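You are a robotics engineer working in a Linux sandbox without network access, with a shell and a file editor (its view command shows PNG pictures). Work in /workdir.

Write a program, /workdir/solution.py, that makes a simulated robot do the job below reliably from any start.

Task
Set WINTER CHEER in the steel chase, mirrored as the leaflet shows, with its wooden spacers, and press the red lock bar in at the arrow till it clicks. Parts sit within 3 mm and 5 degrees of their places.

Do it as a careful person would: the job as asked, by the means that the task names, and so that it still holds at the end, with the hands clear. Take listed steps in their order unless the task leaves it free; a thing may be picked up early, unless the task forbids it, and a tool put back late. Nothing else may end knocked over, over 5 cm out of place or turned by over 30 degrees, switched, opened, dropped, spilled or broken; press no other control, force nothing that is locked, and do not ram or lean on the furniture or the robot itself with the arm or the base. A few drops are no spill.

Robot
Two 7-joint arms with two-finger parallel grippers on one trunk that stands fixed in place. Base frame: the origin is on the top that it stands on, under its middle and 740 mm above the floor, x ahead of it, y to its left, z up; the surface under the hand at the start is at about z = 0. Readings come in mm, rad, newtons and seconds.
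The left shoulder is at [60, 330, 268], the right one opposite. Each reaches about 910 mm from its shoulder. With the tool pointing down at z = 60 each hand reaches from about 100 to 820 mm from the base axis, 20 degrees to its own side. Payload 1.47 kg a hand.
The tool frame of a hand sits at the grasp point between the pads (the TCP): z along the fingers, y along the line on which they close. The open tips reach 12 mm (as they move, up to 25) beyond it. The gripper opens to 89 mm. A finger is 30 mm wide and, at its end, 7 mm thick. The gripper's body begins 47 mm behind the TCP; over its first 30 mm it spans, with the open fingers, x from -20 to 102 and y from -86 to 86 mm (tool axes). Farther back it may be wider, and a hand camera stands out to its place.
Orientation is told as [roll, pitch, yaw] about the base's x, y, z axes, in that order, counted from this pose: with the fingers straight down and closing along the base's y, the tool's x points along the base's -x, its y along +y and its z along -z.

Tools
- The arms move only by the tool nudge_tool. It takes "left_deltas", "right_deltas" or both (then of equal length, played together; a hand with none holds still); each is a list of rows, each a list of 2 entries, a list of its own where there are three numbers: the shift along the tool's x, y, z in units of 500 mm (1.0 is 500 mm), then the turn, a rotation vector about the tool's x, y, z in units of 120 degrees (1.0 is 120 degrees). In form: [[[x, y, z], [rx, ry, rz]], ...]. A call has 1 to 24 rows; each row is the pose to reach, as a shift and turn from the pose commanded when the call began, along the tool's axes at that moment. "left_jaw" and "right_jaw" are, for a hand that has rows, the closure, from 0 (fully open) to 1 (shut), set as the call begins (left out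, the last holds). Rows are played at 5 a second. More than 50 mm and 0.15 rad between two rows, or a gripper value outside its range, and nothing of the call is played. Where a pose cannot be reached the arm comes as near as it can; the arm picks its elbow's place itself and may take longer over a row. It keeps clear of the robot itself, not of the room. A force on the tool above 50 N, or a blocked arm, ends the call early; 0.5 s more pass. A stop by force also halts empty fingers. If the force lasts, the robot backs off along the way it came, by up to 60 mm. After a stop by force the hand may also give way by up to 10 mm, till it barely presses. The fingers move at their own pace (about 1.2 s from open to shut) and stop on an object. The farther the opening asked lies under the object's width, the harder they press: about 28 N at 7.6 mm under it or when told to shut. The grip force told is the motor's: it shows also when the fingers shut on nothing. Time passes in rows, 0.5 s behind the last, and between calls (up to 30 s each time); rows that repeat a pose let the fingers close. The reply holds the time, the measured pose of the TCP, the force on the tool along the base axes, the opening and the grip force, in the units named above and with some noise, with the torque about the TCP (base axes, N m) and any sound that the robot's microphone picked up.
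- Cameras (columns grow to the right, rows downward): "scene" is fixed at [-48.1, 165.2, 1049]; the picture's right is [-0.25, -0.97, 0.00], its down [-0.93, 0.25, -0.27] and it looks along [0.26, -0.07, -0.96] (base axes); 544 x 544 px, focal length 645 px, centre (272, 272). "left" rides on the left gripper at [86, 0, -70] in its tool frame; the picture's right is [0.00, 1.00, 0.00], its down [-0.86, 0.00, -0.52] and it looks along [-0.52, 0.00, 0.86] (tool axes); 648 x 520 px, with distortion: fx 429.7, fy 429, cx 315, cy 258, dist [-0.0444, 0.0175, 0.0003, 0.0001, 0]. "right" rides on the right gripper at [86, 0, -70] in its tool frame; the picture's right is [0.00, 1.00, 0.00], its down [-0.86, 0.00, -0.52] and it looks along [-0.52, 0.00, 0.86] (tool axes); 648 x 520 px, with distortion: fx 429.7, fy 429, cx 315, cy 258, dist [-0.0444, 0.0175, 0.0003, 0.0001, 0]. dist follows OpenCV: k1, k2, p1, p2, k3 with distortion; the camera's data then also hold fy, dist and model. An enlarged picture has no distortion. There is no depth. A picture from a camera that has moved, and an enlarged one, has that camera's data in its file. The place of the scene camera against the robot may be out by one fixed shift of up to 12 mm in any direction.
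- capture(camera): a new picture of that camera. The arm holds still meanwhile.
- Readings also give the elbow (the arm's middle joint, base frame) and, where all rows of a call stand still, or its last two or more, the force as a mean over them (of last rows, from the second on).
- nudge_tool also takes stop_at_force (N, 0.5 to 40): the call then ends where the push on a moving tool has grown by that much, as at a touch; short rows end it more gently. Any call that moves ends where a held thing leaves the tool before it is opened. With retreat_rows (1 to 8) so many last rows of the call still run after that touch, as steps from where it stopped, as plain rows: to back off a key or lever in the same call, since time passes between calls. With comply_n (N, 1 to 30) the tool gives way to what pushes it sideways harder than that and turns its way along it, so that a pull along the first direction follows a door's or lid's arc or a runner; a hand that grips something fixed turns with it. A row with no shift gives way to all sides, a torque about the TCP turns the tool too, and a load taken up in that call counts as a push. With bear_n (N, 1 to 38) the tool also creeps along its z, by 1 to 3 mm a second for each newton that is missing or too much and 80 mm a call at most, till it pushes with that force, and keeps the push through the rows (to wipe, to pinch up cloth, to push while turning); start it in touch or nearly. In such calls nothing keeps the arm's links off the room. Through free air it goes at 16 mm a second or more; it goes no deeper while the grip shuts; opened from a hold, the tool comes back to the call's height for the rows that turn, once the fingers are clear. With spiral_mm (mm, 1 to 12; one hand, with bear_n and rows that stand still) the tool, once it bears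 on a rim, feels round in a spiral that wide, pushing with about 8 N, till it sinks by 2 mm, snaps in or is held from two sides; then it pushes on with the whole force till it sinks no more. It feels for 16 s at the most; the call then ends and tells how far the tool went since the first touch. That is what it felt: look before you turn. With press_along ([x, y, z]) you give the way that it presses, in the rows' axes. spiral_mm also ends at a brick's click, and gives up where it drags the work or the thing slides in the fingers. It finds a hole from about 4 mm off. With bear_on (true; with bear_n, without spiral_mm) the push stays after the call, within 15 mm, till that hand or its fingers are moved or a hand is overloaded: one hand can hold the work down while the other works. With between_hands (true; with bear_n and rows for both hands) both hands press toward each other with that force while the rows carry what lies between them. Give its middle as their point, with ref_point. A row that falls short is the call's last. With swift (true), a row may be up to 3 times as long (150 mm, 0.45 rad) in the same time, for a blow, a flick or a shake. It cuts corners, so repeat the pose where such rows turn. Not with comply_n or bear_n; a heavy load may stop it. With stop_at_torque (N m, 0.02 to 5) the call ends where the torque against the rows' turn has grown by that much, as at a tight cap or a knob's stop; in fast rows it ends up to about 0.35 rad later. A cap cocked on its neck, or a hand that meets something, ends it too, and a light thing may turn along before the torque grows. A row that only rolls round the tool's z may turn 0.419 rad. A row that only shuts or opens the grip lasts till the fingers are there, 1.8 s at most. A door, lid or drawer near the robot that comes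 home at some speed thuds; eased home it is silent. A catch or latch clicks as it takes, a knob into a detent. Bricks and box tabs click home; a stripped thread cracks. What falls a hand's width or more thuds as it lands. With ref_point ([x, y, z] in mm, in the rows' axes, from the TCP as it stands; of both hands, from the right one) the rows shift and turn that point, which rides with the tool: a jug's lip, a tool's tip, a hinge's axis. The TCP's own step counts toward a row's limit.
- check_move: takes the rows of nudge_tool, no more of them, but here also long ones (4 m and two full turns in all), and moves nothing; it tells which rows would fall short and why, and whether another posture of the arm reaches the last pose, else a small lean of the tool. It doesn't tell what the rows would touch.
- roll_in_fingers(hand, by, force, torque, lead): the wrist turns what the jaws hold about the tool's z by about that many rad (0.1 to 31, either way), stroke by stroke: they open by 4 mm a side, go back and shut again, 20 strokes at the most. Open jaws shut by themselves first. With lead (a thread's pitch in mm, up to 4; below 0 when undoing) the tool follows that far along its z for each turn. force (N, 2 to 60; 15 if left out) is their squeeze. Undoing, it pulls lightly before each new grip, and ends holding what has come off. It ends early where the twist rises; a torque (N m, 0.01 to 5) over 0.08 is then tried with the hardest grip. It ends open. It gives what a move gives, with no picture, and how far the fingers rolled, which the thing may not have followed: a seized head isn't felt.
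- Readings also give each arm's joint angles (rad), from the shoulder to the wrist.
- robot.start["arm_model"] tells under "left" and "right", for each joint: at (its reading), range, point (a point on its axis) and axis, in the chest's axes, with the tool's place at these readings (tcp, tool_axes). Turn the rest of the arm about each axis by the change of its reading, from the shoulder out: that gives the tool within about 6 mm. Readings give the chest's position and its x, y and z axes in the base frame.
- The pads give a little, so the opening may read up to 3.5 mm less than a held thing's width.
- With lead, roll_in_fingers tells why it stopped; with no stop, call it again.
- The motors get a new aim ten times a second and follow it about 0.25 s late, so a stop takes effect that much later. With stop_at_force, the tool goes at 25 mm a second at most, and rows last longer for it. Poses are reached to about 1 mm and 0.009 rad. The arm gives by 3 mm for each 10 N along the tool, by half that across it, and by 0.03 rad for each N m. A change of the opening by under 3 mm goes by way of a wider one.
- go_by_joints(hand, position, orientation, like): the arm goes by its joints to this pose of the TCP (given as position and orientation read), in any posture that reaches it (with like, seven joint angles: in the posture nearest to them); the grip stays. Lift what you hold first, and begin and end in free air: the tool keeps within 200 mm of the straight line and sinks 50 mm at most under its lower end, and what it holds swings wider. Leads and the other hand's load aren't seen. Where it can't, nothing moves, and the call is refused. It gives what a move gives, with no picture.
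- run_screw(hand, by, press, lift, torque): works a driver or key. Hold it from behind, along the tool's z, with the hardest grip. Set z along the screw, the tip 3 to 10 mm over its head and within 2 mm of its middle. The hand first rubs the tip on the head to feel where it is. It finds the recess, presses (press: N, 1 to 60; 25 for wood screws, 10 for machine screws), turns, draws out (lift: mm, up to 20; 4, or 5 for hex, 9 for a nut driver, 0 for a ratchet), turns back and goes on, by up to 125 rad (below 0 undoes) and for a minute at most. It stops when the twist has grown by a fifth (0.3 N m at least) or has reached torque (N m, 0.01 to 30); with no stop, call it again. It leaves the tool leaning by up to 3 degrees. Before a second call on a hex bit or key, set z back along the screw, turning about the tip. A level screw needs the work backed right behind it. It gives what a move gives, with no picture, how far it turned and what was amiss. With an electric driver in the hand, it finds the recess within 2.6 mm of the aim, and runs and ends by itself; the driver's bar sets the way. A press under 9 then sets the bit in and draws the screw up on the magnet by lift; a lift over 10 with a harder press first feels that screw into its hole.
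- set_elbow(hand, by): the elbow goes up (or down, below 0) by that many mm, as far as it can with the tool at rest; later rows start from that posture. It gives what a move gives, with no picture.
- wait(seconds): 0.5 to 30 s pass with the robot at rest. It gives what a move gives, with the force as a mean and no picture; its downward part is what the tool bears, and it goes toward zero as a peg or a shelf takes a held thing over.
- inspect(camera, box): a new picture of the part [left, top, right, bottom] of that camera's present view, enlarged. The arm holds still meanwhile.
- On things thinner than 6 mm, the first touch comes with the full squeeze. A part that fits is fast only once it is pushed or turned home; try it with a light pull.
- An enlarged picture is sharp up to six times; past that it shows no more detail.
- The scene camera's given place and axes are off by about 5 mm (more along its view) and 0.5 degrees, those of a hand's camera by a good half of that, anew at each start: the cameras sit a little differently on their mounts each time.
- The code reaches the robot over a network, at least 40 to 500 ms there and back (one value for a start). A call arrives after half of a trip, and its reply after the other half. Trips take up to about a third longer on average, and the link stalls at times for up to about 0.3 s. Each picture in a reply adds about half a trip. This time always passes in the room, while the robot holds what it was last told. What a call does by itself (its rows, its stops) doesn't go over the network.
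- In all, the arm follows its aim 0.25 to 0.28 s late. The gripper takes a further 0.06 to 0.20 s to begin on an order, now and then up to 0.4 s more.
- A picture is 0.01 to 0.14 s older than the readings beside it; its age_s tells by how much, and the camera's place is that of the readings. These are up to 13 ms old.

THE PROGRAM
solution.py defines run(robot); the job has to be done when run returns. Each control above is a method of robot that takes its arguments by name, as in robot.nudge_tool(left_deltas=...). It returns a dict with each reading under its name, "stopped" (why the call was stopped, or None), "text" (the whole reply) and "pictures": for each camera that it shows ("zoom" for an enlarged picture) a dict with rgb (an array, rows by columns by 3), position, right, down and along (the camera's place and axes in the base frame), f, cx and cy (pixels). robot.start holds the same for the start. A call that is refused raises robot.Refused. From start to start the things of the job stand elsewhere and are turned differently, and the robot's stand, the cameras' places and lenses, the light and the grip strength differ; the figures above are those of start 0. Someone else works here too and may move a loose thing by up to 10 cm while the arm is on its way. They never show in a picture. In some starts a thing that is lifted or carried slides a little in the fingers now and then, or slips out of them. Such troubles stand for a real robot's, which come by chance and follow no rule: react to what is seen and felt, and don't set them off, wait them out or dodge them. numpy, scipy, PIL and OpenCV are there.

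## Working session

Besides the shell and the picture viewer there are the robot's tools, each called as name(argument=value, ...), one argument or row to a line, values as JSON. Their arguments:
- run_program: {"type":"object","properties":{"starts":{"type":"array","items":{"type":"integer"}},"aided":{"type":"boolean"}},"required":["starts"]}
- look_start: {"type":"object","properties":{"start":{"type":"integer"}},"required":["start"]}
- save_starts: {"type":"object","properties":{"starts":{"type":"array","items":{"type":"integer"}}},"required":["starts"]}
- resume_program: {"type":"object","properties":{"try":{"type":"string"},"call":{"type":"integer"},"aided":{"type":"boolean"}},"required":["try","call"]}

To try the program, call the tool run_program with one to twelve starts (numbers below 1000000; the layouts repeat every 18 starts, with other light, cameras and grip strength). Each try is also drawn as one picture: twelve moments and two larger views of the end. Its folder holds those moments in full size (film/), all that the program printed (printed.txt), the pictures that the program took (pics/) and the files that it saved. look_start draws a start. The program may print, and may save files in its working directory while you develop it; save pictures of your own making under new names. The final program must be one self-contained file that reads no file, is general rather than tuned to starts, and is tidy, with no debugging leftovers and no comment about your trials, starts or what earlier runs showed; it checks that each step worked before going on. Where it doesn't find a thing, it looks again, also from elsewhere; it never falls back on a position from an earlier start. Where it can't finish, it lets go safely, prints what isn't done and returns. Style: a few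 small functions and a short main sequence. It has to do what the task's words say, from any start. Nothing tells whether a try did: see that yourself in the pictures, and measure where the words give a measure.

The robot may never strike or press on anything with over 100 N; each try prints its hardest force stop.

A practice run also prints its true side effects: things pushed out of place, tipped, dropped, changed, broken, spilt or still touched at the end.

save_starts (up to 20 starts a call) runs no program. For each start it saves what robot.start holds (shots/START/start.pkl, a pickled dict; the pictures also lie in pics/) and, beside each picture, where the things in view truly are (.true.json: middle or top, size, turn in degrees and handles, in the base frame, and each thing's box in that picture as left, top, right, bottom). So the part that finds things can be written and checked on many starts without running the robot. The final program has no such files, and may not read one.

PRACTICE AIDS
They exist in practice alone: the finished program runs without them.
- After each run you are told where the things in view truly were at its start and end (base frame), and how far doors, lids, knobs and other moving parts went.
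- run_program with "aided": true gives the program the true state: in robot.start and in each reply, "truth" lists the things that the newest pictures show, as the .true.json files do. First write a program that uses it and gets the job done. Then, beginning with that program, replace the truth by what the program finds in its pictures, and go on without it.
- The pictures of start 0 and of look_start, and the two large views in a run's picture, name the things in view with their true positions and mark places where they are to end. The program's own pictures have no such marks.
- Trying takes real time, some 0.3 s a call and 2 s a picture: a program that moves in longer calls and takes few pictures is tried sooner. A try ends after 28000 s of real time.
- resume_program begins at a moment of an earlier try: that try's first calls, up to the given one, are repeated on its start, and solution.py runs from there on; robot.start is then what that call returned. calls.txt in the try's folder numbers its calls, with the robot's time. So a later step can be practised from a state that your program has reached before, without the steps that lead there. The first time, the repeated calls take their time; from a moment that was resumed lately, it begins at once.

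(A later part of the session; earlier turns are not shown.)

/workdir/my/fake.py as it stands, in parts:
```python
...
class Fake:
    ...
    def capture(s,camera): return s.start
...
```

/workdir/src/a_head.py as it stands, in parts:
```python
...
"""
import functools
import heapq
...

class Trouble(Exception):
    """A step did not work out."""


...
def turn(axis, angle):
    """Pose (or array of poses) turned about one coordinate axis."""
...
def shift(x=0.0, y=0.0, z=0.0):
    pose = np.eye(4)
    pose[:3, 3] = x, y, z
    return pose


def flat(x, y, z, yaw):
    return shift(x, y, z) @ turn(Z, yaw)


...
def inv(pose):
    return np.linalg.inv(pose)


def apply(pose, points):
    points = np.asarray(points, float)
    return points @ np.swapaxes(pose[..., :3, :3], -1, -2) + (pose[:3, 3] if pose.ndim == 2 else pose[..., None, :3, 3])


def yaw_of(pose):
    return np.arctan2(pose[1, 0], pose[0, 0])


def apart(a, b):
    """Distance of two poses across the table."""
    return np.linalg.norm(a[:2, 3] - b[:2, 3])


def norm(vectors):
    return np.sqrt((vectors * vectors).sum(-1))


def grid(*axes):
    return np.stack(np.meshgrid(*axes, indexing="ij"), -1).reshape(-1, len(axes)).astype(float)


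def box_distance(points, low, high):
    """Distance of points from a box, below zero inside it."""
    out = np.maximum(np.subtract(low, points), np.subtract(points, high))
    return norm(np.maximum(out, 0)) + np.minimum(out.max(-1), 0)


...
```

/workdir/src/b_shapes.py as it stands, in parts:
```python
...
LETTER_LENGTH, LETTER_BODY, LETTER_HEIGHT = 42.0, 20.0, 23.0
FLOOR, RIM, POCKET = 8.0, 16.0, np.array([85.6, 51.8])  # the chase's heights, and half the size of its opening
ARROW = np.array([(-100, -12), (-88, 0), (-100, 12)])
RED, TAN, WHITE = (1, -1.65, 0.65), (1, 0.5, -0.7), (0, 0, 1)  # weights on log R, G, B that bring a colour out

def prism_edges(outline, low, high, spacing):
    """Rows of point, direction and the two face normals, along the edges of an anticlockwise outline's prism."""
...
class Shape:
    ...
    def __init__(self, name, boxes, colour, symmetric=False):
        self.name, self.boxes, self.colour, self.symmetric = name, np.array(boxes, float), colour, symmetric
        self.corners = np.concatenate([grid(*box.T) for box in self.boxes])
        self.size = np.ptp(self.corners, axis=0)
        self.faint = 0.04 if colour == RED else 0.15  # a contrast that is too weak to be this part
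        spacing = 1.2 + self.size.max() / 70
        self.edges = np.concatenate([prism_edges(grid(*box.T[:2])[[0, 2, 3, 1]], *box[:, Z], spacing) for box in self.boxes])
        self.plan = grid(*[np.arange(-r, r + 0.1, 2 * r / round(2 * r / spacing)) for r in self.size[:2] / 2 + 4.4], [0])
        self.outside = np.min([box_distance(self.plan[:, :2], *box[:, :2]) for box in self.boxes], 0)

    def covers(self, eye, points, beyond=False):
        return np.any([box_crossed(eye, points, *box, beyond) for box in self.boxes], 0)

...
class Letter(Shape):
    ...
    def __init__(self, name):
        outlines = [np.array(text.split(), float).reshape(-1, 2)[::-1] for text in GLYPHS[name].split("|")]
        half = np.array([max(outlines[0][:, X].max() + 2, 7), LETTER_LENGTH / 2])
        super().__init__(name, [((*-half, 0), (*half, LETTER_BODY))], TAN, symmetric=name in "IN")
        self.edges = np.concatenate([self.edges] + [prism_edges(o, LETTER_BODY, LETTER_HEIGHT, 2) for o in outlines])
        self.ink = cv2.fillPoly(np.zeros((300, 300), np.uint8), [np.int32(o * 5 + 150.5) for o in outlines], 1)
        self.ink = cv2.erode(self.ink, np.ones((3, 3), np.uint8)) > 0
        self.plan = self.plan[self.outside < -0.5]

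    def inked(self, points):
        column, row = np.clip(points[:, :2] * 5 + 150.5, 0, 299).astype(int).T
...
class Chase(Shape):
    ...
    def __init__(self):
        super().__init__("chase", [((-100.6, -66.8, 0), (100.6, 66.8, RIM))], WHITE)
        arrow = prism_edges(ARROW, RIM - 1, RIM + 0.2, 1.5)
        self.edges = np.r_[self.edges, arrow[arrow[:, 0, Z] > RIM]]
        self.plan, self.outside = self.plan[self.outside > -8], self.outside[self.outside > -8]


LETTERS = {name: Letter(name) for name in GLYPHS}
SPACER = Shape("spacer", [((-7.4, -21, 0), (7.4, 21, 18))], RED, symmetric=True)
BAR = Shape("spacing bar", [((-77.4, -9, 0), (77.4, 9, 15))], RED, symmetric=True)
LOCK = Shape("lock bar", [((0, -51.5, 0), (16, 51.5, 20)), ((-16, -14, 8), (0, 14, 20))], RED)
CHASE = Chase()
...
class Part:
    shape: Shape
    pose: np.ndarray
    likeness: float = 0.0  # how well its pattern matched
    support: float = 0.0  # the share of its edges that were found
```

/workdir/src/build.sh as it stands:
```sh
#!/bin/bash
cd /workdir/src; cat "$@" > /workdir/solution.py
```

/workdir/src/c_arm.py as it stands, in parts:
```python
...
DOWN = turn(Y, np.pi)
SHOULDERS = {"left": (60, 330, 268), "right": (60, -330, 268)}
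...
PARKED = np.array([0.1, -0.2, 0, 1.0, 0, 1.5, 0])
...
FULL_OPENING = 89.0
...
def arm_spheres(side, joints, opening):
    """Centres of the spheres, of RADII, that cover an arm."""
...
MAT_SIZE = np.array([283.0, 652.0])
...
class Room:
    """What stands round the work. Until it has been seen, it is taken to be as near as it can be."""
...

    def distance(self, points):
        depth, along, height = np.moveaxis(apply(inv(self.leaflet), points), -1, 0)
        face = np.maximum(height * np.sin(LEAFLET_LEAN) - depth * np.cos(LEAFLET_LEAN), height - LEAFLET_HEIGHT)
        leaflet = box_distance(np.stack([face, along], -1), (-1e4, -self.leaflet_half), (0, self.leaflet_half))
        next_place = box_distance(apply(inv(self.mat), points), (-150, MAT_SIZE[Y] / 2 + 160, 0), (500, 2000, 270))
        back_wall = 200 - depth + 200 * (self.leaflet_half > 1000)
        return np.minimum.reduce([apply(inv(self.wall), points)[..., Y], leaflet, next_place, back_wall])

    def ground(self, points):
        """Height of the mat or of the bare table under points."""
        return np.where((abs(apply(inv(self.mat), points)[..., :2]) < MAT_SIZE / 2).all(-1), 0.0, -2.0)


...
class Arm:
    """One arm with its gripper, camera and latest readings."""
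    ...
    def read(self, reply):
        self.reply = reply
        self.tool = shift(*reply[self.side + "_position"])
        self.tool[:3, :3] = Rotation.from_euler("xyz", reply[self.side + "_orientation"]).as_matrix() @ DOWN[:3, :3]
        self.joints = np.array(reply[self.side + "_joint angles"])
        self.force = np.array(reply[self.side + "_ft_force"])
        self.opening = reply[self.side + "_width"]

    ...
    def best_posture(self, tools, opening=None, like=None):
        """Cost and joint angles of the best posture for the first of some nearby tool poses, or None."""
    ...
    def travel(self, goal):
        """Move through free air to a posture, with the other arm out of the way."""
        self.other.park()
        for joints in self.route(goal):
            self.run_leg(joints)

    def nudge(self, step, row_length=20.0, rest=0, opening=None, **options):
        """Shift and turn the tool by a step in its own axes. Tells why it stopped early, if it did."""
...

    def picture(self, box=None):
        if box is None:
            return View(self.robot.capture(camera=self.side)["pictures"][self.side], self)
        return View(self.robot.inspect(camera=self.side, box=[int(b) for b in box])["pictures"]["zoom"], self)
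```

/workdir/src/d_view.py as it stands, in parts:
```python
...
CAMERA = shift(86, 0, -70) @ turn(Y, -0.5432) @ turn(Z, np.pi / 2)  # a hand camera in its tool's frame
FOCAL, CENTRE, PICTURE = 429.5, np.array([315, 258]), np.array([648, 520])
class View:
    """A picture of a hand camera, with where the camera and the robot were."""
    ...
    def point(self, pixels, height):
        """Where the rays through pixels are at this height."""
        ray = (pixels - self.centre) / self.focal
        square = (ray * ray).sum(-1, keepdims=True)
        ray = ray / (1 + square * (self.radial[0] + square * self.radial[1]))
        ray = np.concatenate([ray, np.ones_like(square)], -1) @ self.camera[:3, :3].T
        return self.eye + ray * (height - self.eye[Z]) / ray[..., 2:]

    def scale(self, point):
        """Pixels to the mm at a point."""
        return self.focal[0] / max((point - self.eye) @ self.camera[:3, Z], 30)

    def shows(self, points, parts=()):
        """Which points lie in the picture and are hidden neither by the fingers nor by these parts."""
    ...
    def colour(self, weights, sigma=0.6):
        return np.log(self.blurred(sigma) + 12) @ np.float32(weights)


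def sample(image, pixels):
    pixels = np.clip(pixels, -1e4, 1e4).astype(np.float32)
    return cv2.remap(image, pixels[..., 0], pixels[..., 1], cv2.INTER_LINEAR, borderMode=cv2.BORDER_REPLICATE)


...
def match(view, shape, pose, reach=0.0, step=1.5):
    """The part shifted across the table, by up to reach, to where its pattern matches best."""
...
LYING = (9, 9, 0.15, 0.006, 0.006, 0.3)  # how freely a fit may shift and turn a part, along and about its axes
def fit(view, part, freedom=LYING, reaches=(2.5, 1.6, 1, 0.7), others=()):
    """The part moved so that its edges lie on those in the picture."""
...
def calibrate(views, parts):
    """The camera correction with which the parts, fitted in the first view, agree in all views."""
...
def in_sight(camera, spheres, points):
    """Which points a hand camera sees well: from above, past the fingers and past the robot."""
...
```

View /workdir/my/a.png

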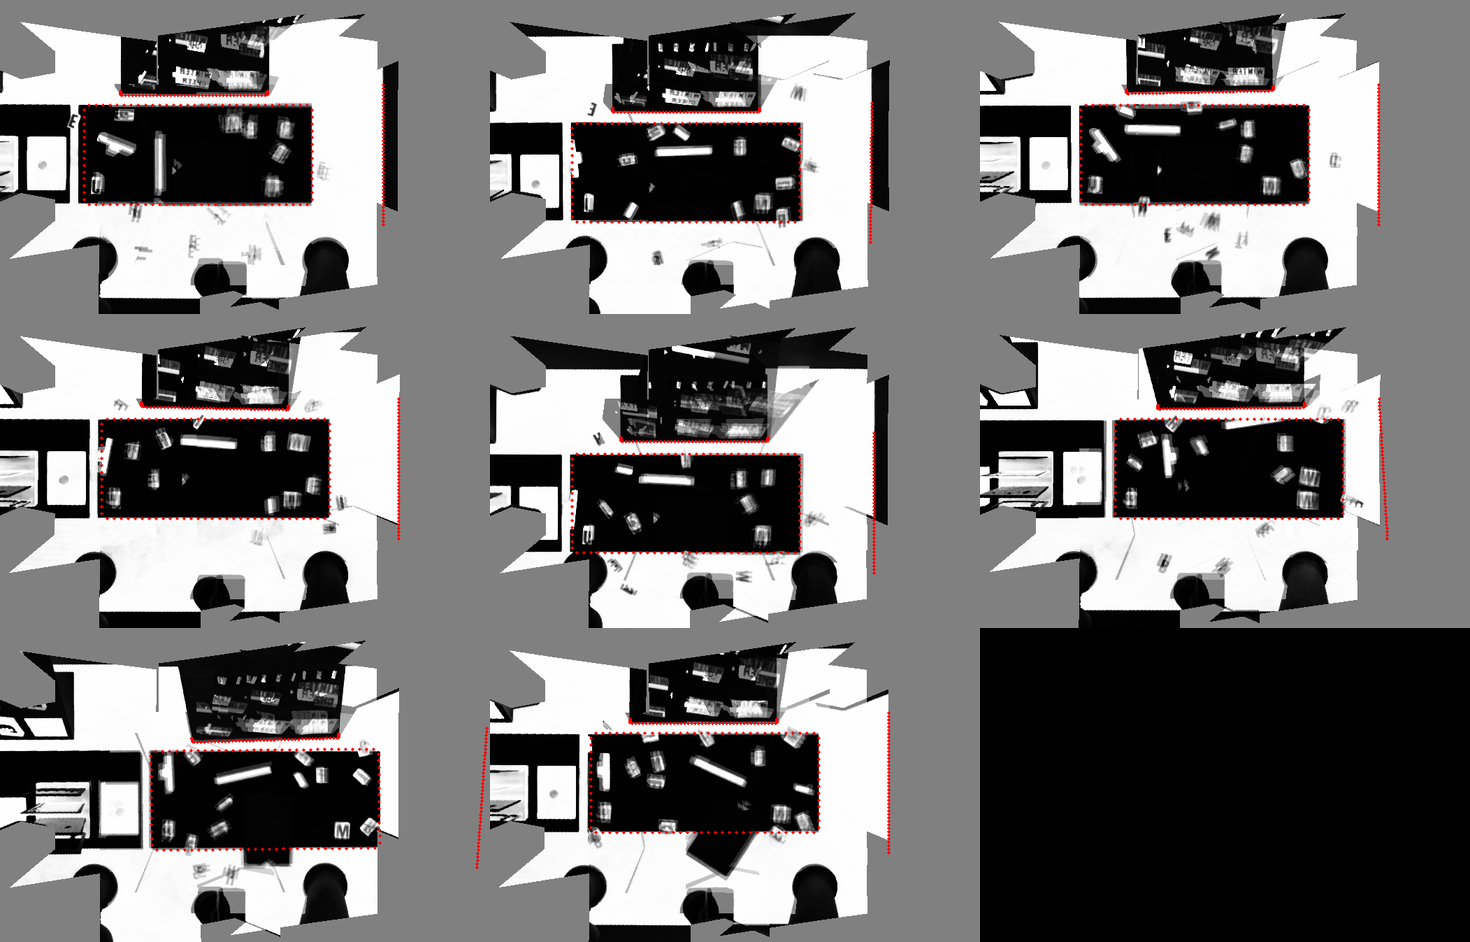

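```bash
cd /workdir/src; python3 - <<'E'
s=open('b_shapes.py').read()
s=s.replace("        self.faint = 0.04 if colour == RED else 0.15  # a contrast that is too weak to be this part\n","        self.solids = self.boxes\n")
s=s.replace("RED, TAN, WHITE = (1, -1.65, 0.65), (1, 0.5, -0.7), (0, 0, 1)  # weights on log R, G, B that bring a colour out",
"RED, TAN, WHITE, WOOD = (1, -1.8, 0.8), (1, 0.5, -0.7), (0, 0, 1), (1, 0, -1)  # weights on log R, G, B for a colour")
s=s.replace('''    def covers(self, eye, points, beyond=False):
        return np.any(''','''    def distance(self, points):
        return np.min([box_distance(points, *box) for box in self.solids], 0)

    def covers(self, eye, points, beyond=False):
        return np.any(''')
s=s.replace('''        self.plan = self.plan[self.outside < -0.5]
''','''        self.plan = self.plan[self.outside < -0.5]
        self.solids = np.r_[self.boxes, [((*2 - half, LETTER_BODY), (*half - 2, LETTER_HEIGHT))]]
''')
s=s.replace('''self.outside[self.outside > -8]
''','''self.outside[self.outside > -8]

    def distance(self, points):
        return np.maximum(super().distance(points), -box_distance(points, (*-POCKET, FLOOR), (*POCKET, 1000)))
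''')
s=s.replace('''    support: float = 0.0  # the share of its edges that were found
''','''    support: float = 0.0  # the share of its edges that were found

    @property
    def score(self):
        return (self.likeness + self.support) / 2

    @property
    def top(self):
        return apply(self.pose, (0, 0, self.shape.size[Z]))

    def distance(self, points):
        return self.shape.distance(apply(inv(self.pose), points))
''')
open('b_shapes.py','w').write(s)
E
cat > e_find.py <<'E'
# ---------------------------------------------------------------- finding things

SURE = 0.72  # the score from which a part is taken to be there
RESTING = (9, 9, 0.7, 0.04, 0.04, 0.3)  # like LYING, for a part that may rest on the mat's edge


class Bench:
    """The arms, and what is known of the things before them."""

    def __init__(self, robot):
        self.room = Room()
        self.arms = left, right = [Arm(robot, side, self.room) for side in SHOULDERS]
        left.other, right.other = right, left
        self.loose, self.placed = [], []

    def known(self, shape):
        return [part for part in self.loose if part.shape is shape]

    def beside(self, part):
        return [other for other in self.loose + self.placed if other is not part]


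def aim(point, distance, yaw, lean):
    """The tool pose that puts a point in the middle of the hand's picture."""
    camera = turn(Z, yaw) @ turn(Y, lean) @ DOWN @ CAMERA
    camera[:3, 3] = point - distance * camera[:3, Z]
    return camera @ inv(CAMERA)


def go_to_one(arms, tools):
    """Bring one of the arms to whichever of the tool poses is the easiest to reach."""
    options = [(arm.best_posture([tool], like=(arm.joints + PARKED) / 2), arm) for arm in arms for tool in tools]
    for (_, joints), arm in sorted((option for option in options if option[0]), key=lambda option: option[0][0])[:4]:
        with contextlib.suppress(Trouble):
            arm.travel(joints)
            return arm
    raise Trouble("there is no place to look from")


def tour(bench, arms, centre=None):
    """Go from lookout to lookout until all the table has been in sight, beginning round a centre if one is given."""
    cells = grid(np.arange(0, 620, 25), np.arange(bench.room.wall[Y, 3], 470, 25), [20])
    worth = 1 if centre is None else 1 + 30 * (norm(cells - centre) < 130)
    offset, lookouts = RANDOM.uniform(-25, 25, 3), []
    for arm, x, y, yaw in itertools.product(arms, (130, 270, 410), (-150, 0, 160, 320), range(4)):
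        y = SHOULDERS[arm.side][Y] - y * np.sign(SHOULDERS[arm.side][Y])
        tool = aim(offset + (x, y, 400), 0, yaw * np.pi / 2, 0.35)
        if found := arm.best_posture([tool], FULL_OPENING):
            robot = np.r_[arm_spheres(arm.side, found[1], FULL_OPENING), arm_spheres(arm.other.side, PARKED, FULL_OPENING)]
            lookouts.append((arm, found[1], in_sight(tool @ CAMERA, robot, cells) * worth / (1 + found[0] / 10)))
    unseen, last = np.ones(len(cells)), None
    while lookouts:
        gains = [sight @ unseen * (1.4 if arm is last else 1) for arm, _, sight in lookouts]
        if max(gains) < 1:
            return
        last, joints, sight = lookouts.pop(np.argmax(gains))
        try:
            last.travel(joints)
        except Trouble:
            continue
        unseen[sight > 0] = 0
        yield last


def find_border(wood, points, outward, guess, reach, swing):
    """Contrast and pose, near the guess, of an outline that has bare wood on its outer side only."""
    shifts, found = grid(*[np.arange(-r, r + 1, 3) for r in reach]), []
    for yaw in np.arange(-swing, swing + 0.001, 0.01):
        sides = [apply(guess @ turn(Z, yaw), points + step * np.array(outward))[:, :2] + shifts[:, None] for step in (4, -4)]
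        contrast = np.subtract(*[sample(wood, side[..., ::-1] / 2 + len(wood) / 2).mean(1) for side in sides])
        found.append((contrast.max(), shift(*shifts[contrast.argmax()]) @ guess @ turn(Z, yaw)))
    return max(found, key=lambda entry: entry[0])


def measure_room(bench):
    """Look round until the mat and the leaflet's foot stand out from the wooden table."""
    cells = grid(np.arange(-800, 800, 2), np.arange(-800, 800, 2), [0])
    total, count = np.zeros((2, len(cells)), np.float32)
    rim = prism_edges(grid((-1, 1), (-1, 1))[[0, 2, 3, 1]] * MAT_SIZE / 2, 0, 0, 20)
    rim = rim[rim[:, 2, Y] < 0.5]
    foot = np.r_[grid([0], np.linspace(-205, 205, 42), [0]), grid(range(2, 14, 2), (-210, 210), [0])]
    foot_outward = [(-1, 0, 0)] * 42 + [(0, -1, 0), (0, 1, 0)] * 6
    for arm in itertools.islice(tour(bench, bench.arms), 6):
        view = arm.picture()
        seen = view.shows(cells) & (norm(cells - view.eye) < 1.6 * view.eye[Z])
        warmth = ndimage.map_coordinates(view.colour(WOOD, 0.9), view.pixels(cells[seen]).T[::-1], order=0)
        total[seen] += np.tanh((warmth - np.percentile(warmth, 90) + 0.3) / 0.1)
        count[seen] += 1
    wood = cv2.GaussianBlur((total / np.maximum(count, 1)).reshape(800, 800), (0, 0), 1.5)
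    mat_contrast, mat = find_border(wood, rim[:, 0], rim[:, 2], shift(340, -30), (130, 220), 0.2)
    foot_contrast, leaflet = find_border(wood, foot, foot_outward, mat @ shift(175), (90, 120), 0.15)
    wall_contrast, wall = find_border(wood, grid(range(-150, 151, 10), [0], [0]), (0, 1, 0), mat @ shift(y=-530), (0, 90), 0)
    log('room', mat_contrast, ps(mat), foot_contrast, ps(inv(mat) @ leaflet), wall_contrast, ps(inv(mat) @ wall))  #DEBUG
    if min(mat_contrast, foot_contrast) < 0.7:
        raise Trouble("the mat and the leaflet were not made out")
    bench.room.mat, bench.room.leaflet, bench.room.leaflet_half = mat, leaflet, 216
    bench.room.wall = wall if wall_contrast > 1 else mat @ shift(y=-525)


def spots(view):
    """Places that are redder than their surroundings, the reddest first: every part makes such a spot."""
    shrink = min(1.1 / view.scale(view.point(view.centre, 20)), 1)
    red = cv2.resize(view.colour(RED, 1.35), None, fx=shrink, fy=shrink, interpolation=cv2.INTER_AREA)
    levels = np.uint8(np.clip((red - np.median(red)) * 200 + 60, 0, 255))
    excess = cv2.GaussianBlur(np.maximum(np.float32(levels) - cv2.medianBlur(levels, 75), 0) / 200, (0, 0), 5)
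    peaks = (excess == ndimage.maximum_filter(excess, 21)) & (excess > 0.035)
    pixels = np.argwhere(peaks)[np.argsort(-excess[peaks]), ::-1]
    return view.point((pixels + 0.5) / shrink - 0.5, 19)


def best_of(parts):
    return max(parts, key=lambda part: part.score)


def search(view, shape, point, reach, anchor=0.0):
    """The best fit of a shape that stands, turned any way, within reach of a point (by a spot anchor along its x)."""
    step = 1.3 + shape.size.max() / 70
    yaws = np.arange(0, np.pi if shape.symmetric else 2 * np.pi, 3.5 * step / shape.size.max())
    rough = [match(view, shape, flat(*point, yaw) @ shift(-anchor), reach, step) for yaw in yaws]
    return fit(view, best_of(rough), RESTING, (4, 2.5, 1.6, 1, 0.7))


def read_letter(view, part):
    """The letter, and its way up, that fits best where a letter was found."""
    turns = [turn(Z, k * np.pi / 2) for k in range(0, 4, 1 if part.shape.size[X] > 35 else 2)]
    rivals = [shape for shape in LETTERS.values() if abs(shape.size[X] - part.shape.size[X]) < 5]
    fits = [fit(view, match(view, shape, part.pose @ way, 3), RESTING) for shape in rivals for way in turns]
    log('read', *[pp(p) for p in sorted(fits, key=lambda p: -p.score)[:3]])  #DEBUG
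    return best_of(fits)


def zoom_on(arm, view, point, half):
    """An enlarged picture of a square of that half width round a point."""
    size = PICTURE / PICTURE[1] * np.clip(half * view.scale(point), 44, 259)
    centre = np.clip(view.pixels(point), size, PICTURE - size)
    return arm.picture([*centre - size, *centre + size])


def identify(bench, arm, view, spot):
    """The part that makes a spot in a view, or None."""
    foot = np.r_[spot[:2], bench.room.ground(spot)]
    for shape, reach, anchor in ((CHASE, 9, ARROW[:, X].mean()), (LOCK, 48, 0), (BAR, 75, 0)):
        if not any(part.shape is shape for part in bench.beside(None)):
            part = search(view, shape, foot, reach, anchor)
            log('big', pp(part))  #DEBUG
            if part.score > SURE and part.likeness > 0.76:
                return part
    close = zoom_on(arm, view, spot, 55)
    fits = [search(close, shape, foot, 12) for shape in (SPACER, *LETTERS.values())]
    log('small', spot, *[pp(p) for p in sorted(fits, key=lambda p: -p.score)[:2]])  #DEBUG
    part = best_of(fits)
    if part.shape is not SPACER:
        part = read_letter(close, part)
    return part if part.score > SURE else None


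def scan(bench, arm):
    """Bring the list of loose parts up to date with what the hand's camera shows."""
    view = arm.picture()
    found = spots(view)
    for part in list(bench.loose):
        in_view = in_sight(view.camera, view.robot, apply(part.pose, part.shape.corners)).all()
        if part.shape is not CHASE and in_view and not (part.distance(found) < 9).any():
            log('gone', pp(part))  #DEBUG
            bench.loose.remove(part)
    for spot in found[in_sight(view.camera, view.robot, found) & (bench.room.distance(found) > 3)]:
        if all(part.distance(spot) > 9 for part in bench.beside(None)) and (part := identify(bench, arm, view, spot)):
            log('found', pp(part), versus(arm, part))  #DEBUG
            bench.loose = [other for other in bench.loose if apart(other.pose, part.pose) > 12] + [part]
    return view


def look_for(bench, shapes, centre=None):
    """Look round until all these shapes are known to lie somewhere."""
    def missing():
        return {shape.name for shape in shapes if len(bench.known(shape)) < shapes.count(shape)}

    arms = [arm for arm in bench.arms if not len(arm.load)]
    lookouts = itertools.chain(tour(bench, arms, centre), tour(bench, arms, centre))
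    while missing():
        arm = next(lookouts, None)
        if arm is None:
            raise Trouble("not found: " + ", ".join(missing()))
        scan(bench, arm)


def calibrate_camera(bench, arm):
    """Learn how a camera sits on its mount by looking at one letter from all round."""
    letters = [part for part in bench.loose if isinstance(part.shape, Letter) and part.shape.size[X] > 20
               and (abs(apply(inv(bench.room.mat), part.top)[:2]) < MAT_SIZE / 2 - 15).all()]
    if not letters:
        raise Trouble("no letter lies flat on the mat")
    letter = min(letters, key=lambda part: norm(part.top - (330, SHOULDERS[arm.side][Y] / 3, 0)))
    views = []
    for quarter, distance, lean in ((-2, 150, 0), (-1, 150, 0), (-1, 250, 0.45), (0, 150, 0), (1, 180, -0.25), (1, 150, 0)):
        with contextlib.suppress(Trouble):
            go_to_one([arm], [aim(letter.top, distance, quarter * np.pi / 2 + yaw, lean) for yaw in (-0.4, 0, 0.4)])
            arm.nudge(np.zeros(6))
            views.append(arm.picture([*CENTRE - PICTURE / 4, *CENTRE + PICTURE / 4]))
    start = Part(letter.shape, flat(*letter.pose[:2, 3], 0, yaw_of(letter.pose)))
    fix, agreement = calibrate(views, [start]) if len(views) > 3 else (None, 0)
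    log('calibrated', arm.side, len(views), None if fix is None else fix * (1, 1, 1, 1e3, 1e3, 1e3, 100), agreement, pp(start), versus(arm, start))  #DEBUG
    if agreement < 0.7:
        bench.loose.remove(letter)
        raise Trouble(f"the {arm.side} camera's pictures do not agree")
    arm.camera_fix = fix


E
cat > x_find.py <<'E'
def run(robot):
    bench = Bench(robot)
    measure_room(bench)
    look_for(bench, [CHASE, BAR, LOCK, SPACER, SPACER] + [LETTERS[c] for c in 'WINTERCHEERFMU'])
    for arm in bench.arms:
        calibrate_camera(bench, arm)
    pickle.dump((vars(bench.room), [(p.shape.name, p.pose) for p in bench.loose], [a.camera_fix for a in bench.arms]), open('bench.pkl', 'wb'))
E
cat > z_debug.py <<'E'
import pickle, time
np.set_printoptions(precision=2, suppress=True, linewidth=200)
LOGF = []
T0 = time.time()
def log(*a):
    if not LOGF: LOGF.append(open('log.txt', 'w'))
    print(int(time.time() - T0), *[round(float(x), 2) if isinstance(x, (float, np.floating)) else x for x in a], file=LOGF[0], flush=True)
def extra(r):
    return ' | '.join(l[:110] for l in r['text'].split('\n') if not l.startswith(('left_', 'right_', 'chest', 'clock', 'left joints allow', 'right joints allow')))
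def ps(pose):
    return '(' + ' '.join(f'{v:.1f}' for v in pose[:3, 3]) + ' / ' + ' '.join(f'{v:.1f}' for v in Rotation.from_matrix(pose[:3, :3]).as_euler('xyz', degrees=True)) + ')'
def pp(p):
    return f"{p.shape.name}{ps(p.pose)} {p.likeness:.2f} {p.support:.2f};"
TRUTH = [[]]
def versus(arm, part):
    if not TRUTH[0]: return ''
    c = apply(part.pose, (0, 0, part.shape.size[Z] / 2))
    t = min(TRUTH[0], key=lambda t: np.linalg.norm(c[:2] - t['centre'][:2]))
    return f"TRUE {t['name']} d={c[:2] - t['centre'][:2]} yaw {t['yaw']} tilt {t['tilt']} z {t['foot_top_z']}"
SAVED = [0]
def keep(view, reply):
    if 'truth' in reply:
        t = reply['truth']; TRUTH[0] = t['things'] if isinstance(t, dict) else t
    d = {k: v for k, v in view.raw.items()}
    d['rgb'] = cv2.imencode('.jpg', d['rgb'], [cv2.IMWRITE_JPEG_QUALITY, 97, cv2.IMWRITE_JPEG_SAMPLING_FACTOR, cv2.IMWRITE_JPEG_SAMPLING_FACTOR_444])[1]
    SAVED[0] += 1
    with open('views.pkl', 'ab') as f: pickle.dump(dict(tag='', n=SAVED[0], raw=d, tool=view.tool, side=view.side, opening=view.opening, fix=view.fix, robot=view.robot, truth=TRUTH[0]), f)
    log('view', SAVED[0])
E
python3 - <<'E'
s=open('c_arm.py').read()
a=s.index("    def picture(self")
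s=s[:a]+'''    def picture(self, box=None):
        """A new view from the hand's camera, enlarged to a box if one is given."""
        if box is None:
            reply = self.robot.capture(camera=self.side)
        else:
            reply = self.robot.inspect(camera=self.side, box=[int(edge) for edge in box])
        view = View(reply["pictures"][self.side if box is None else "zoom"], self)
        keep(view, reply)  #DEBUG
        return view


'''
open('c_arm.py','w').write(s)
s=open('a_head.py').read()
s=s.replace("import functools","import contextlib\nimport functools").replace('''

class Trouble''','''
RANDOM = np.random.default_rng(0)


class Trouble''')
open('a_head.py','w').write(s)
E
./build.sh a_head.py b_shapes.py c_arm.py d_view.py e_find.py x_find.py z_debug.py; cd ..; python3 -c "import solution"; df -h /workdir | tail -1; du -sh runs
```

```text
/dev/vda        252G  1.7G   80G   3% /
209M	runs
```

run_program(
  starts=[1,5],
  aided=true,
)

```text
start 1: the program ran to its end; ended at 194 s after 95 calls; force stops 0; side effects: none; picture: runs/008_start1/film.png
truly, at the start (base frame, mm): steel chase middle [274.0, -6.0, 8.0], turned -91.0 degrees; letter w block middle [387.0, -276.0, 12.0], turned -81.0 degrees; letter i block middle [174.0, 151.0, 12.0], turned 142.0 degrees; letter n block middle [159.0, -29.0, 11.0], turned 85.0 degrees; letter t block middle [149.0, -113.0, 11.0], turned -130.0 degrees; letter e block middle [502.0, 243.0, 10.0], turned 37.0 degrees; letter r block middle [278.0, -197.0, 12.0], turned 170.0 degrees; spacing block middle [145.0, 41.0, 7.0], turned -135.0 degrees; letter c block middle [77.0, -91.0, 10.0], turned -83.0 degrees; letter h block middle [437.0, 64.0, 12.0], turned -47.0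 degrees; letter e block middle [399.0, 288.0, 12.0], turned 67.0 degrees; letter e block middle [157.0, -286.0, 11.0], turned 61.0 degrees; letter r block middle [91.0, -18.0, 10.0], turned 64.0 degrees; spacing block middle [176.0, -421.0, 7.0], turned 107.0 degrees; spacing bar middle [403.0, -55.0, 8.0], turned -70.0 degrees; lock bar middle [338.0, 187.0, 10.0], turned 129.0 degrees
truly, at the end (base frame, mm): steel chase middle [274.0, -6.0, 8.0], turned -91.0 degrees; letter i block middle [174.0, 151.0, 12.0], turned 142.0 degrees; letter n block middle [159.0, -29.0, 11.0], turned 85.0 degrees; letter t block middle [149.0, -113.0, 11.0], turned -130.0 degrees; letter e block middle [502.0, 243.0, 10.0], turned 37.0 degrees; letter r block middle [278.0, -197.0, 12.0], turned 170.0 degrees; spacing block middle [145.0, 41.0, 7.0], turned -135.0 degrees; letter c block middle [77.0, -91.0, 10.0], turned -83.0 degrees; letter h block middle [437.0, 64.0, 12.0], turned -47.0 degrees; letter e block middle [399.0, 288.0, 12.0], turned 67.0 degrees; letter e block middle [157.0, -286.0, 11.0], turned 61.0 degrees; letter r block middle [91.0, -18.0, 10.0], turned 64.0 degrees; spacing block middle [176.0, -421.0, 7.0], turned 107.0 degrees; spacing bar middle [403.0, -55.0, 8.0], turned -70.0 degrees; lock bar middle [338.0, 187.0, 10.0], turned 129.0 degrees; letter f block middle [378.0, -166.0, 12.0], turned -89.0 degrees

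start 5: the program ran to its end; ended at 271 s after 147 calls; force stops 0; side effects: none; picture: runs/008_start5/film.png
truly, at the start (base frame, mm): steel chase middle [259.0, -42.0, 8.0], turned -96.0 degrees; letter w block middle [441.0, -377.0, 12.0], turned 2.0 degrees; letter i block middle [386.0, 202.0, 12.0], turned 77.0 degrees; letter n block middle [432.0, -155.0, 12.0], turned 101.0 degrees; letter t block middle [136.0, -258.0, 10.0], turned 57.0 degrees; letter e block middle [66.0, -73.0, 10.0], turned -82.0 degrees; letter r block middle [277.0, -251.0, 12.0], turned -176.0 degrees; spacing block middle [495.0, 200.0, 7.0], turned 65.0 degrees; letter c block middle [128.0, -66.0, 10.0], turned -174.0 degrees; letter h block middle [433.0, 40.0, 12.0], turned 136.0 degrees; letter e block middle [301.0, 166.0, 12.0], turned 82.0 degrees; letter e block middle [299.0, -191.0, 12.0], turned 71.0 degrees; letter r block middle [136.0, 83.0, 10.0], turned -134.0 degrees; spacing block middle [366.0, -402.0, 8.0], turned -58.0 degrees; spacing bar middle [369.0, -29.0, 8.0], turned -93.0 degrees; lock bar middle [354.0, 252.0, 10.0], turned 89.0 degrees
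truly, at the end (base frame, mm): steel chase middle [259.0, -42.0, 8.0], turned -96.0 degrees; letter i block middle [386.0, 202.0, 12.0], turned 77.0 degrees; letter n block middle [432.0, -155.0, 12.0], turned 101.0 degrees; letter t block middle [136.0, -258.0, 10.0], turned 57.0 degrees; letter e block middle [66.0, -73.0, 10.0], turned -82.0 degrees; letter r block middle [277.0, -251.0, 12.0], turned -176.0 degrees; spacing block middle [495.0, 200.0, 7.0], turned 65.0 degrees; letter c block middle [128.0, -66.0, 10.0], turned -174.0 degrees; letter h block middle [433.0, 40.0, 12.0], turned 136.0 degrees; letter e block middle [299.0, -191.0, 12.0], turned 71.0 degrees; letter r block middle [136.0, 83.0, 10.0], turned -134.0 degrees; spacing block middle [366.0, -402.0, 8.0], turned -58.0 degrees; spacing bar middle [369.0, -29.0, 8.0], turned -93.0 degrees; lock bar middle [354.0, 252.0, 10.0], turned 89.0 degrees; letter f block middle [378.0, -216.0, 12.0], turned -89.0 degrees; letter m block middle [221.0, -279.0, 12.0], turned -93.0 degrees
```

```bash
cd /workdir/runs; grep -E "room|found|gone|calib" 008_start1/log.txt | cut -c1-170;  grep -E "room|gone|calib|read|small" 008_start5/log.txt | cut -c1-190 | sed -E 's/ \/ [-0-9.]+ [-0-9.]+//g' | head -70; tail -1 008_start5/log.txt
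```

```text
25 room 1.22 (306.0 -13.0 0.0 / 0.0 0.0 0.6) 1.25 (177.9 -6.0 0.0 / 0.0 0.0 -0.6) 0.54 (0.0 -530.0 0.0 / 0.0 0.0 -0.0)
32 found lock bar(337.2 186.2 -0.3 / 1.3 -3.7 129.0) 0.88 0.80; TRUE lock bar d=[-0.26 -1.13] yaw 129.0 tilt 0 z [0.0, 20.0]
32 found chase(275.4 -6.7 -0.5 / -0.1 -0.1 -91.3) 0.91 0.84; TRUE steel chase d=[ 1.38 -0.69] yaw -91.0 tilt 0 z [0.0, 16.0]
46 found H(437.6 62.5 -1.4 / -0.0 0.1 -47.0) 0.92 0.96; TRUE letter h block d=[ 0.6  -1.47] yaw -47.0 tilt 0 z [0.0, 23.0]
49 found E(399.5 287.1 -0.6 / -0.0 -0.2 67.0) 0.90 0.89; TRUE letter e block d=[ 0.46 -0.93] yaw 67.0 tilt 0 z [0.0, 23.0]
55 found spacer(143.9 43.1 -2.1 / -0.6 0.6 44.5) 0.88 0.73; TRUE spacing block d=[-1.05  2.24] yaw -135.0 tilt 0 z [-2.0, 16.0]
57 found M(219.8 -226.8 -1.6 / 0.1 0.7 -92.4) 0.94 0.90; TRUE letter r block d=[-58.2 -29.9] yaw 170.0 tilt 0 z [0.0, 23.0]
60 found N(158.8 -27.1 -1.4 / -4.1 -0.3 85.0) 0.85 0.91; TRUE letter n block d=[-0.92  1.88] yaw 85.0 tilt 4 z [-2.0, 24.0]
63 found T(148.5 -111.2 -1.6 / 2.4 1.6 -130.0) 0.94 0.97; TRUE letter t block d=[-0.97  1.88] yaw -130.0 tilt 3 z [-2.0, 24.0]
66 found C(75.9 -89.0 -2.2 / -0.2 -0.4 -83.1) 0.92 0.93; TRUE letter c block d=[-1.05  2.08] yaw -83.0 tilt 0 z [-2.0, 21.0]
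69 found U(219.8 270.0 0.2 / -0.1 -0.5 -92.5) 0.93 0.87; TRUE letter i block d=[ 45.84 119.05] yaw 142.0 tilt 0 z [0.0, 23.0]
73 found R(89.2 -16.2 -2.5 / 0.8 0.3 64.7) 0.81 0.90; TRUE letter r block d=[-1.62  1.78] yaw 64.0 tilt 0 z [-2.0, 21.0]
76 found I(172.5 152.8 -0.3 / -0.0 0.2 -38.2) 0.86 0.90; TRUE letter i block d=[-1.46  1.73] yaw 142.0 tilt 0 z [0.0, 23.0]
81 found spacing bar(400.8 -53.1 -0.3 / -0.1 -0.4 110.1) 0.85 0.98; TRUE spacing bar d=[-2.23  1.81] yaw -70.0 tilt 0 z [0.0, 15.0]
83 found W(385.8 -275.9 2.4 / 0.2 -0.0 -80.7) 0.74 0.84; TRUE letter w block d=[-1.25  0.14] yaw -81.0 tilt 0 z [0.0, 23.0]
86 found R(275.4 -197.2 -0.5 / -1.3 -1.5 -9.5) 0.70 0.75; TRUE letter r block d=[-2.81  0.08] yaw 170.0 tilt 0 z [0.0, 23.0]
88 found F(375.7 -167.7 1.9 / 0.5 -6.7 -88.7) 0.66 0.83; TRUE letter r block d=[97.58 30.46] yaw 170.0 tilt 0 z [0.0, 23.0]
92 found spacer(174.2 -419.5 -2.5 / -0.8 1.3 107.7) 0.89 0.63; TRUE spacing block d=[-2.   1.7] yaw 107.0 tilt 0 z [-2.0, 16.0]
98 found E(499.5 243.0 -2.1 / 1.0 0.2 37.0) 0.96 0.87; TRUE letter e block d=[-2.37 -0.13] yaw 37.0 tilt 0 z [-2.0, 21.0]
108 found E(155.7 -285.8 -0.1 / -3.1 -1.6 60.9) 0.94 0.91; TRUE letter e block d=[-1.96  0.21] yaw 61.0 tilt 4 z [-2.0, 24.0]
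126 calibrated left 6 [-0.43  1.04 -0.38 -0.87 -3.47  2.18 -0.16] 0.91 E(399.0 288.0 0.4 / -0.1 0.2 66.9) 0.00 0.00; TRUE letter e block d=[ 0.   -0.01] yaw 67.0 tilt 0 z
143 calibrated right 6 [-1.63 -1.92  1.78  0.08  2.04  0.56  0.27] 0.95 F(377.6 -166.4 0.3 / -0.0 -0.1 -88.5) 0.00 0.00; TRUE letter r block d=[99.64 30.66] yaw 170.0 til
23 room 1.05 (306.0 -64.0 0.0 0.0) 1.0 (175.0 12.0 0.0 -0.6) 0.72 (0.0 -530.0 0.0 0.0)
31 small [ 381.06 -395.45   19.  ] spacer(371.1 -403.3 -2.4 122.5) 0.83 0.94; F(393.4 -383.1 -2.0 73.0) 0.55 0.16;
35 small [ 367.12 -104.44   19.  ] spacer(366.9 -94.1 0.1 174.9) 0.62 0.34; I(356.2 -94.6 -0.0 2.3) 0.55 0.27;
39 small [368.16 -85.41  19.  ] spacer(367.5 -93.4 0.1 176.8) 0.57 0.49; I(356.3 -73.1 -0.0 1.6) 0.62 0.27;
44 small [ 447.45 -378.8    19.  ] W(446.1 -377.4 1.8 2.5) 0.89 0.89; R(453.8 -377.2 0.6 -177.1) 0.64 0.55;
44 read W(446.0 -377.3 2.4 2.5) 0.89 0.88; M(445.6 -377.3 2.5 -177.1) 0.59 0.55; W(446.0 -377.3 2.2 -177.4) 0.47 0.55;
49 small [ 437.92 -153.39   19.  ] N(435.9 -154.7 1.1 101.2) 0.76 0.85; spacer(439.1 -149.8 -0.1 99.0) 0.71 0.64;
49 read H(435.8 -155.0 1.7 -78.8) 0.58 0.80; R(436.0 -155.6 0.9 -78.9) 0.53 0.70; N(435.8 -155.3 1.5 100.5) 0.58 0.64;
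53 small [ 278.14 -256.24   19.  ] R(280.6 -252.6 0.6 -175.4) 0.73 0.84; N(280.5 -252.5 -0.1 4.7) 0.80 0.71;
54 read R(280.7 -252.7 1.1 -175.3) 0.74 0.87; N(280.7 -252.6 0.3 -175.3) 0.80 0.74; N(280.6 -252.6 0.4 4.7) 0.81 0.73;
58 small [ 384.89 -218.46   19.  ] F(381.5 -216.7 1.5 -88.3) 0.88 0.96; E(381.6 -217.1 0.8 -88.1) 0.68 0.77;
58 read F(381.6 -216.9 2.4 -88.3) 0.89 0.94; E(381.6 -217.0 1.9 -88.1) 0.68 0.75; T(381.8 -218.3 1.7 -87.2) 0.60 0.53;
62 small [ 301.91 -187.66   19.  ] E(301.8 -191.6 -0.3 71.0) 0.63 0.73; F(301.8 -192.0 0.8 71.2) 0.58 0.73;
62 read E(301.6 -191.6 -0.3 71.2) 0.69 0.70; F(301.7 -191.9 0.4 71.4) 0.57 0.72; T(301.9 -191.2 -0.8 -109.5) 0.47 0.59;
68 small [ 124.72 -252.37   19.  ] T(133.4 -258.4 -1.2 57.4) 0.98 0.89; I(134.2 -256.7 -2.0 57.1) 0.77 0.48;
68 read T(133.3 -258.1 -0.8 57.4) 0.98 0.90; T(133.3 -258.1 -0.7 -122.7) 0.63 0.78; F(132.9 -259.2 -1.3 53.1) 0.71 0.42;
73 small [131.53  83.12  19.  ] R(131.4 84.0 -0.9 -133.1) 0.92 0.94; U(131.3 83.9 -0.6 46.9) 0.79 0.70;
74 read R(131.3 83.9 -0.3 -133.1) 0.92 0.92; U(131.2 83.8 0.3 46.9) 0.79 0.75; H(131.3 84.0 -0.7 -133.3) 0.71 0.76;
79 small [ 64.17 -77.26  19.  ] E(62.0 -73.2 -0.9 -81.7) 0.93 0.95; F(61.9 -73.0 -0.9 -81.6) 0.77 0.82;
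79 read E(62.0 -73.0 -0.3 -81.7) 0.93 0.95; F(62.0 -72.8 -0.2 -81.6) 0.77 0.82; T(62.1 -76.6 -1.3 98.3) 0.55 0.60;
84 small [208.5  226.22  19.  ] U(216.3 221.0 0.9 -92.5) 0.90 0.92; N(216.2 220.9 0.2 88.0) 0.70 0.77;
84 read U(216.1 220.6 1.6 -92.4) 0.90 0.93; C(216.0 220.6 1.5 87.4) 0.66 0.82; N(216.0 220.4 1.0 87.8) 0.70 0.78;
89 small [120.67 -55.19  19.  ] C(123.5 -64.9 -0.3 -173.9) 0.94 0.98; U(123.5 -64.8 -1.4 6.0) 0.74 0.84;
89 read C(123.5 -64.8 0.6 -173.9) 0.94 0.99; C(123.5 -64.8 0.6 6.1) 0.75 0.92; U(123.5 -64.8 0.4 6.1) 0.73 0.83;
98 small [375.69  38.19  19.  ] spacer(375.3 29.6 0.1 1.9) 0.63 0.31; F(386.3 52.2 -0.1 -8.1) 0.58 0.20;
101 small [369.19 -85.46  19.  ] spacer(366.6 -88.5 0.0 176.9) 0.58 0.52; T(380.8 -98.9 -0.2 176.8) 0.52 0.30;
104 small [372.34  -9.34  19.  ] spacer(372.8 -12.3 0.0 2.0) 0.53 0.32; F(360.3 -6.1 0.0 165.9) 0.54 0.20;
107 small [369.94 -61.24  19.  ] I(355.9 -52.2 0.1 -3.0) 0.54 0.36; spacer(370.9 -46.7 0.0 2.0) 0.54 0.30;
107 read I(356.5 -55.5 0.1 -179.7) 0.51 0.28; I(356.5 -55.5 0.1 0.3) 0.51 0.28;
110 small [371.56 -29.43  19.  ] T(386.2 -41.4 0.1 0.3) 0.44 0.46; spacer(372.7 -15.7 0.1 2.0) 0.53 0.31;
110 read T(386.2 -40.6 -0.0 -179.7) 0.52 0.48; T(386.2 -41.0 0.4 0.3) 0.44 0.46; F(391.4 -41.0 0.6 176.8) 0.53 0.32;
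113 small [482.74 203.85  19.  ] spacer(495.2 200.0 -2.3 65.1) 0.83 0.43; I(485.5 191.0 -2.0 65.1) 0.63 0.21;
115 small [437.68  30.37  19.  ] H(436.5 36.8 2.0 136.7) 0.88 0.86; N(436.6 36.8 1.8 136.6) 0.89 0.80;
115 read H(436.4 37.2 3.1 136.7) 0.88 0.94; N(436.4 37.2 3.1 -43.4) 0.89 0.91; H(436.4 37.2 3.1 -43.3) 0.87 0.92;
118 small [301.3 164.8  19. ] E(302.7 162.9 1.1 81.8) 0.93 0.87; I(302.9 167.3 0.2 82.3) 0.72 0.61;
118 read E(302.9 162.9 2.2 81.8) 0.93 0.88; F(302.9 163.2 1.9 81.7) 0.70 0.68; T(302.8 162.4 1.7 -97.8) 0.55 0.68;
121 small [394.95 197.92  19.  ] I(388.0 199.7 1.1 76.9) 0.84 0.82; U(388.8 205.7 0.2 -103.3) 0.59 0.46;
121 read I(388.0 199.7 2.2 76.8) 0.84 0.85; I(388.0 199.7 2.2 -103.2) 0.84 0.85;
123 small [274.05 334.58  19.  ] T(278.2 344.2 -1.9 -72.9) 0.50 0.28; F(277.6 346.6 -2.0 -72.3) 0.41 0.22;
123 read T(278.5 343.8 -1.9 -70.5) 0.51 0.26; F(278.3 347.2 -1.9 -73.2) 0.50 0.19; T(279.6 344.3 -1.9 109.0) 0.35 0.21;
129 small [284.26 333.23  19.  ] F(292.5 341.5 -2.0 167.5) 0.45 0.19; I(287.2 342.7 -2.0 166.4) 0.41 0.21;
129 read F(292.5 343.6 -2.1 168.9) 0.47 0.16; T(289.3 344.4 -2.0 167.1) 0.43 0.17; T(289.8 344.0 -2.0 -14.9) 0.36 0.20;
135 small [ 216.65 -268.36   19.  ] M(215.6 -276.3 0.9 -92.3) 0.76 0.83; W(215.6 -276.2 0.3 87.8) 0.47 0.63;
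135 read M(215.4 -276.7 1.4 -92.3) 0.76 0.84; M(215.4 -276.7 1.3 87.7) 0.45 0.70; W(215.4 -276.7 1.0 87.5) 0.47 0.61;
141 small [368.45 -46.45  19.  ] I(380.5 -57.4 -0.1 0.7) 0.54 0.45; spacer(367.9 -60.2 -0.1 175.3) 0.51 0.41;
141 read I(380.5 -59.3 -0.3 0.4) 0.59 0.42; I(380.5 -59.3 -0.3 -179.6) 0.59 0.42;
144 small [366.49 -73.4   19.  ] spacer(365.8 -83.0 -0.1 172.9) 0.59 0.39; I(354.4 -60.5 -0.1 0.0) 0.63 0.29;
147 small [365.46 -90.53  19.  ] spacer(365.8 -83.0 -0.2 173.2) 0.59 0.45; I(353.7 -80.6 -0.0 3.7) 0.53 0.24;
150 small [ 434.79 -150.54   19.  ] N(433.8 -150.3 1.3 101.2) 0.76 0.95; H(433.7 -150.3 1.4 -78.8) 0.68 0.83;
150 read N(433.7 -150.3 2.1 101.1) 0.76 0.94; N(433.7 -150.1 2.3 -78.7) 0.76 0.92; H(433.7 -150.3 2.3 -78.8) 0.68 0.81;
153 small [ 298.22 -184.49   19.  ] E(299.7 -187.4 1.1 71.0) 0.93 0.88; I(301.1 -183.4 -0.0 71.2) 0.71 0.68;
153 read E(299.9 -187.3 2.0 71.0) 0.93 0.89; F(300.0 -187.1 2.1 70.9) 0.69 0.65; T(299.6 -187.9 1.6 71.4) 0.54 0.70;
162 small [372.85  39.36  19.  ] spacer(374.2 31.1 -0.0 177.1) 0.51 0.60; F(380.7 39.1 0.0 -11.0) 0.46 0.18;
165 small [370.84 -11.97  19.  ] spacer(371.6 -19.9 -0.0 -3.1) 0.42 0.52; T(383.8 -24.0 -0.1 0.4) 0.50 0.42;
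168 small [368.82 -45.59  19.  ] spacer(369.8 -53.6 -0.0 -3.1) 0.45 0.52; I(356.2 -30.3 0.1 -2.5) 0.66 0.31;
171 small [366.76 -75.37  19.  ] spacer(368.3 -81.5 -0.0 -3.1) 0.52 0.60; I(354.8 -63.6 -0.1 -1.2) 0.66 0.32;
180 small [500.57 194.14  19.  ] spacer(493.9 198.5 -2.5 64.1) 0.90 0.84; I(489.0 185.3 -2.0 64.7) 0.43 0.43;
197 small [ 367.73 -106.54   19.  ] spacer(365.3 -97.7 0.2 173.8) 0.55 0.36; F(356.1 -94.8 -0.0 154.3) 0.64 0.19;
199 small [369.61 -81.72  19.  ] spacer(366.7 -93.5 0.1 169.7) 0.65 0.35; I(357.1 -71.2 -0.0 2.2) 0.63 0.25;
208 small [376.22  39.86  19.  ] spacer(376.2 29.6 0.0 -2.9) 0.57 0.63; F(386.6 53.0 0.0 -7.4) 0.59 0.18;
211 small [370.99 -60.33  19.  ] spacer(369.8 -46.0 0.1 2.8) 0.54 0.34; I(384.0 -76.5 -0.0 -1.5) 0.47 0.34;
214 small [372.73 -24.76  19.  ] I(386.0 -40.7 -0.3 -5.5) 0.57 0.36; spacer(371.6 -14.4 0.1 2.9) 0.53 0.33;
214 read I(385.1 -40.6 -0.5 -5.0) 0.42 0.33; I(385.1 -40.6 -0.5 175.0) 0.42 0.33;
217 small [373.58   3.94  19.  ] T(385.4 -2.4 0.1 0.3) 0.50 0.54; spacer(372.2 -3.0 0.1 2.9) 0.52 0.32;
217 read T(385.4 -2.0 0.4 0.3) 0.50 0.50; T(385.3 -2.3 0.1 -179.4) 0.51 0.44; F(381.2 -2.0 0.1 0.2) 0.49 0.31;
222 small [284.86 334.27  19.  ] F(291.5 340.8 -2.0 167.1) 0.50 0.24; I(288.0 342.3 -2.1 171.2) 0.45 0.27;
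222 read F(293.0 341.5 -2.0 170.7) 0.53 0.21; T(287.7 344.4 -2.0 165.6) 0.48 0.21; T(288.2 344.2 -2.1 -15.6) 0.40 0.19;
243 calibrated left 6 [-4.25  1.36  4.39 -0.33  3.55  0.76  0.88] 0.92 E(301.3 166.0 0.0 81.9) 0.00 0.00; TRUE letter e block d=[ 0.33 -0.03] yaw 82.0 tilt 0 z [0.0, 23.0]
257 calibrated right 6 [-0.7   2.86  2.53 -1.09 -1.84  2.45  0.53] 0.92 E(298.7 -191.1 0.1 71.0) 0.00 0.00; TRUE letter e block d=[-0.28 -0.06] yaw 71.0 tilt 0 z [0.0, 23.0]
257 calibrated right 6 [-0.7   2.86  2.53 -1.09 -1.84  2.45  0.53] 0.92 E(298.7 -191.1 0.1 / -0.0 0.1 71.0) 0.00 0.00; TRUE letter e block d=[-0.28 -0.06] yaw 71.0 tilt 0 z [0.0, 23.0]
```

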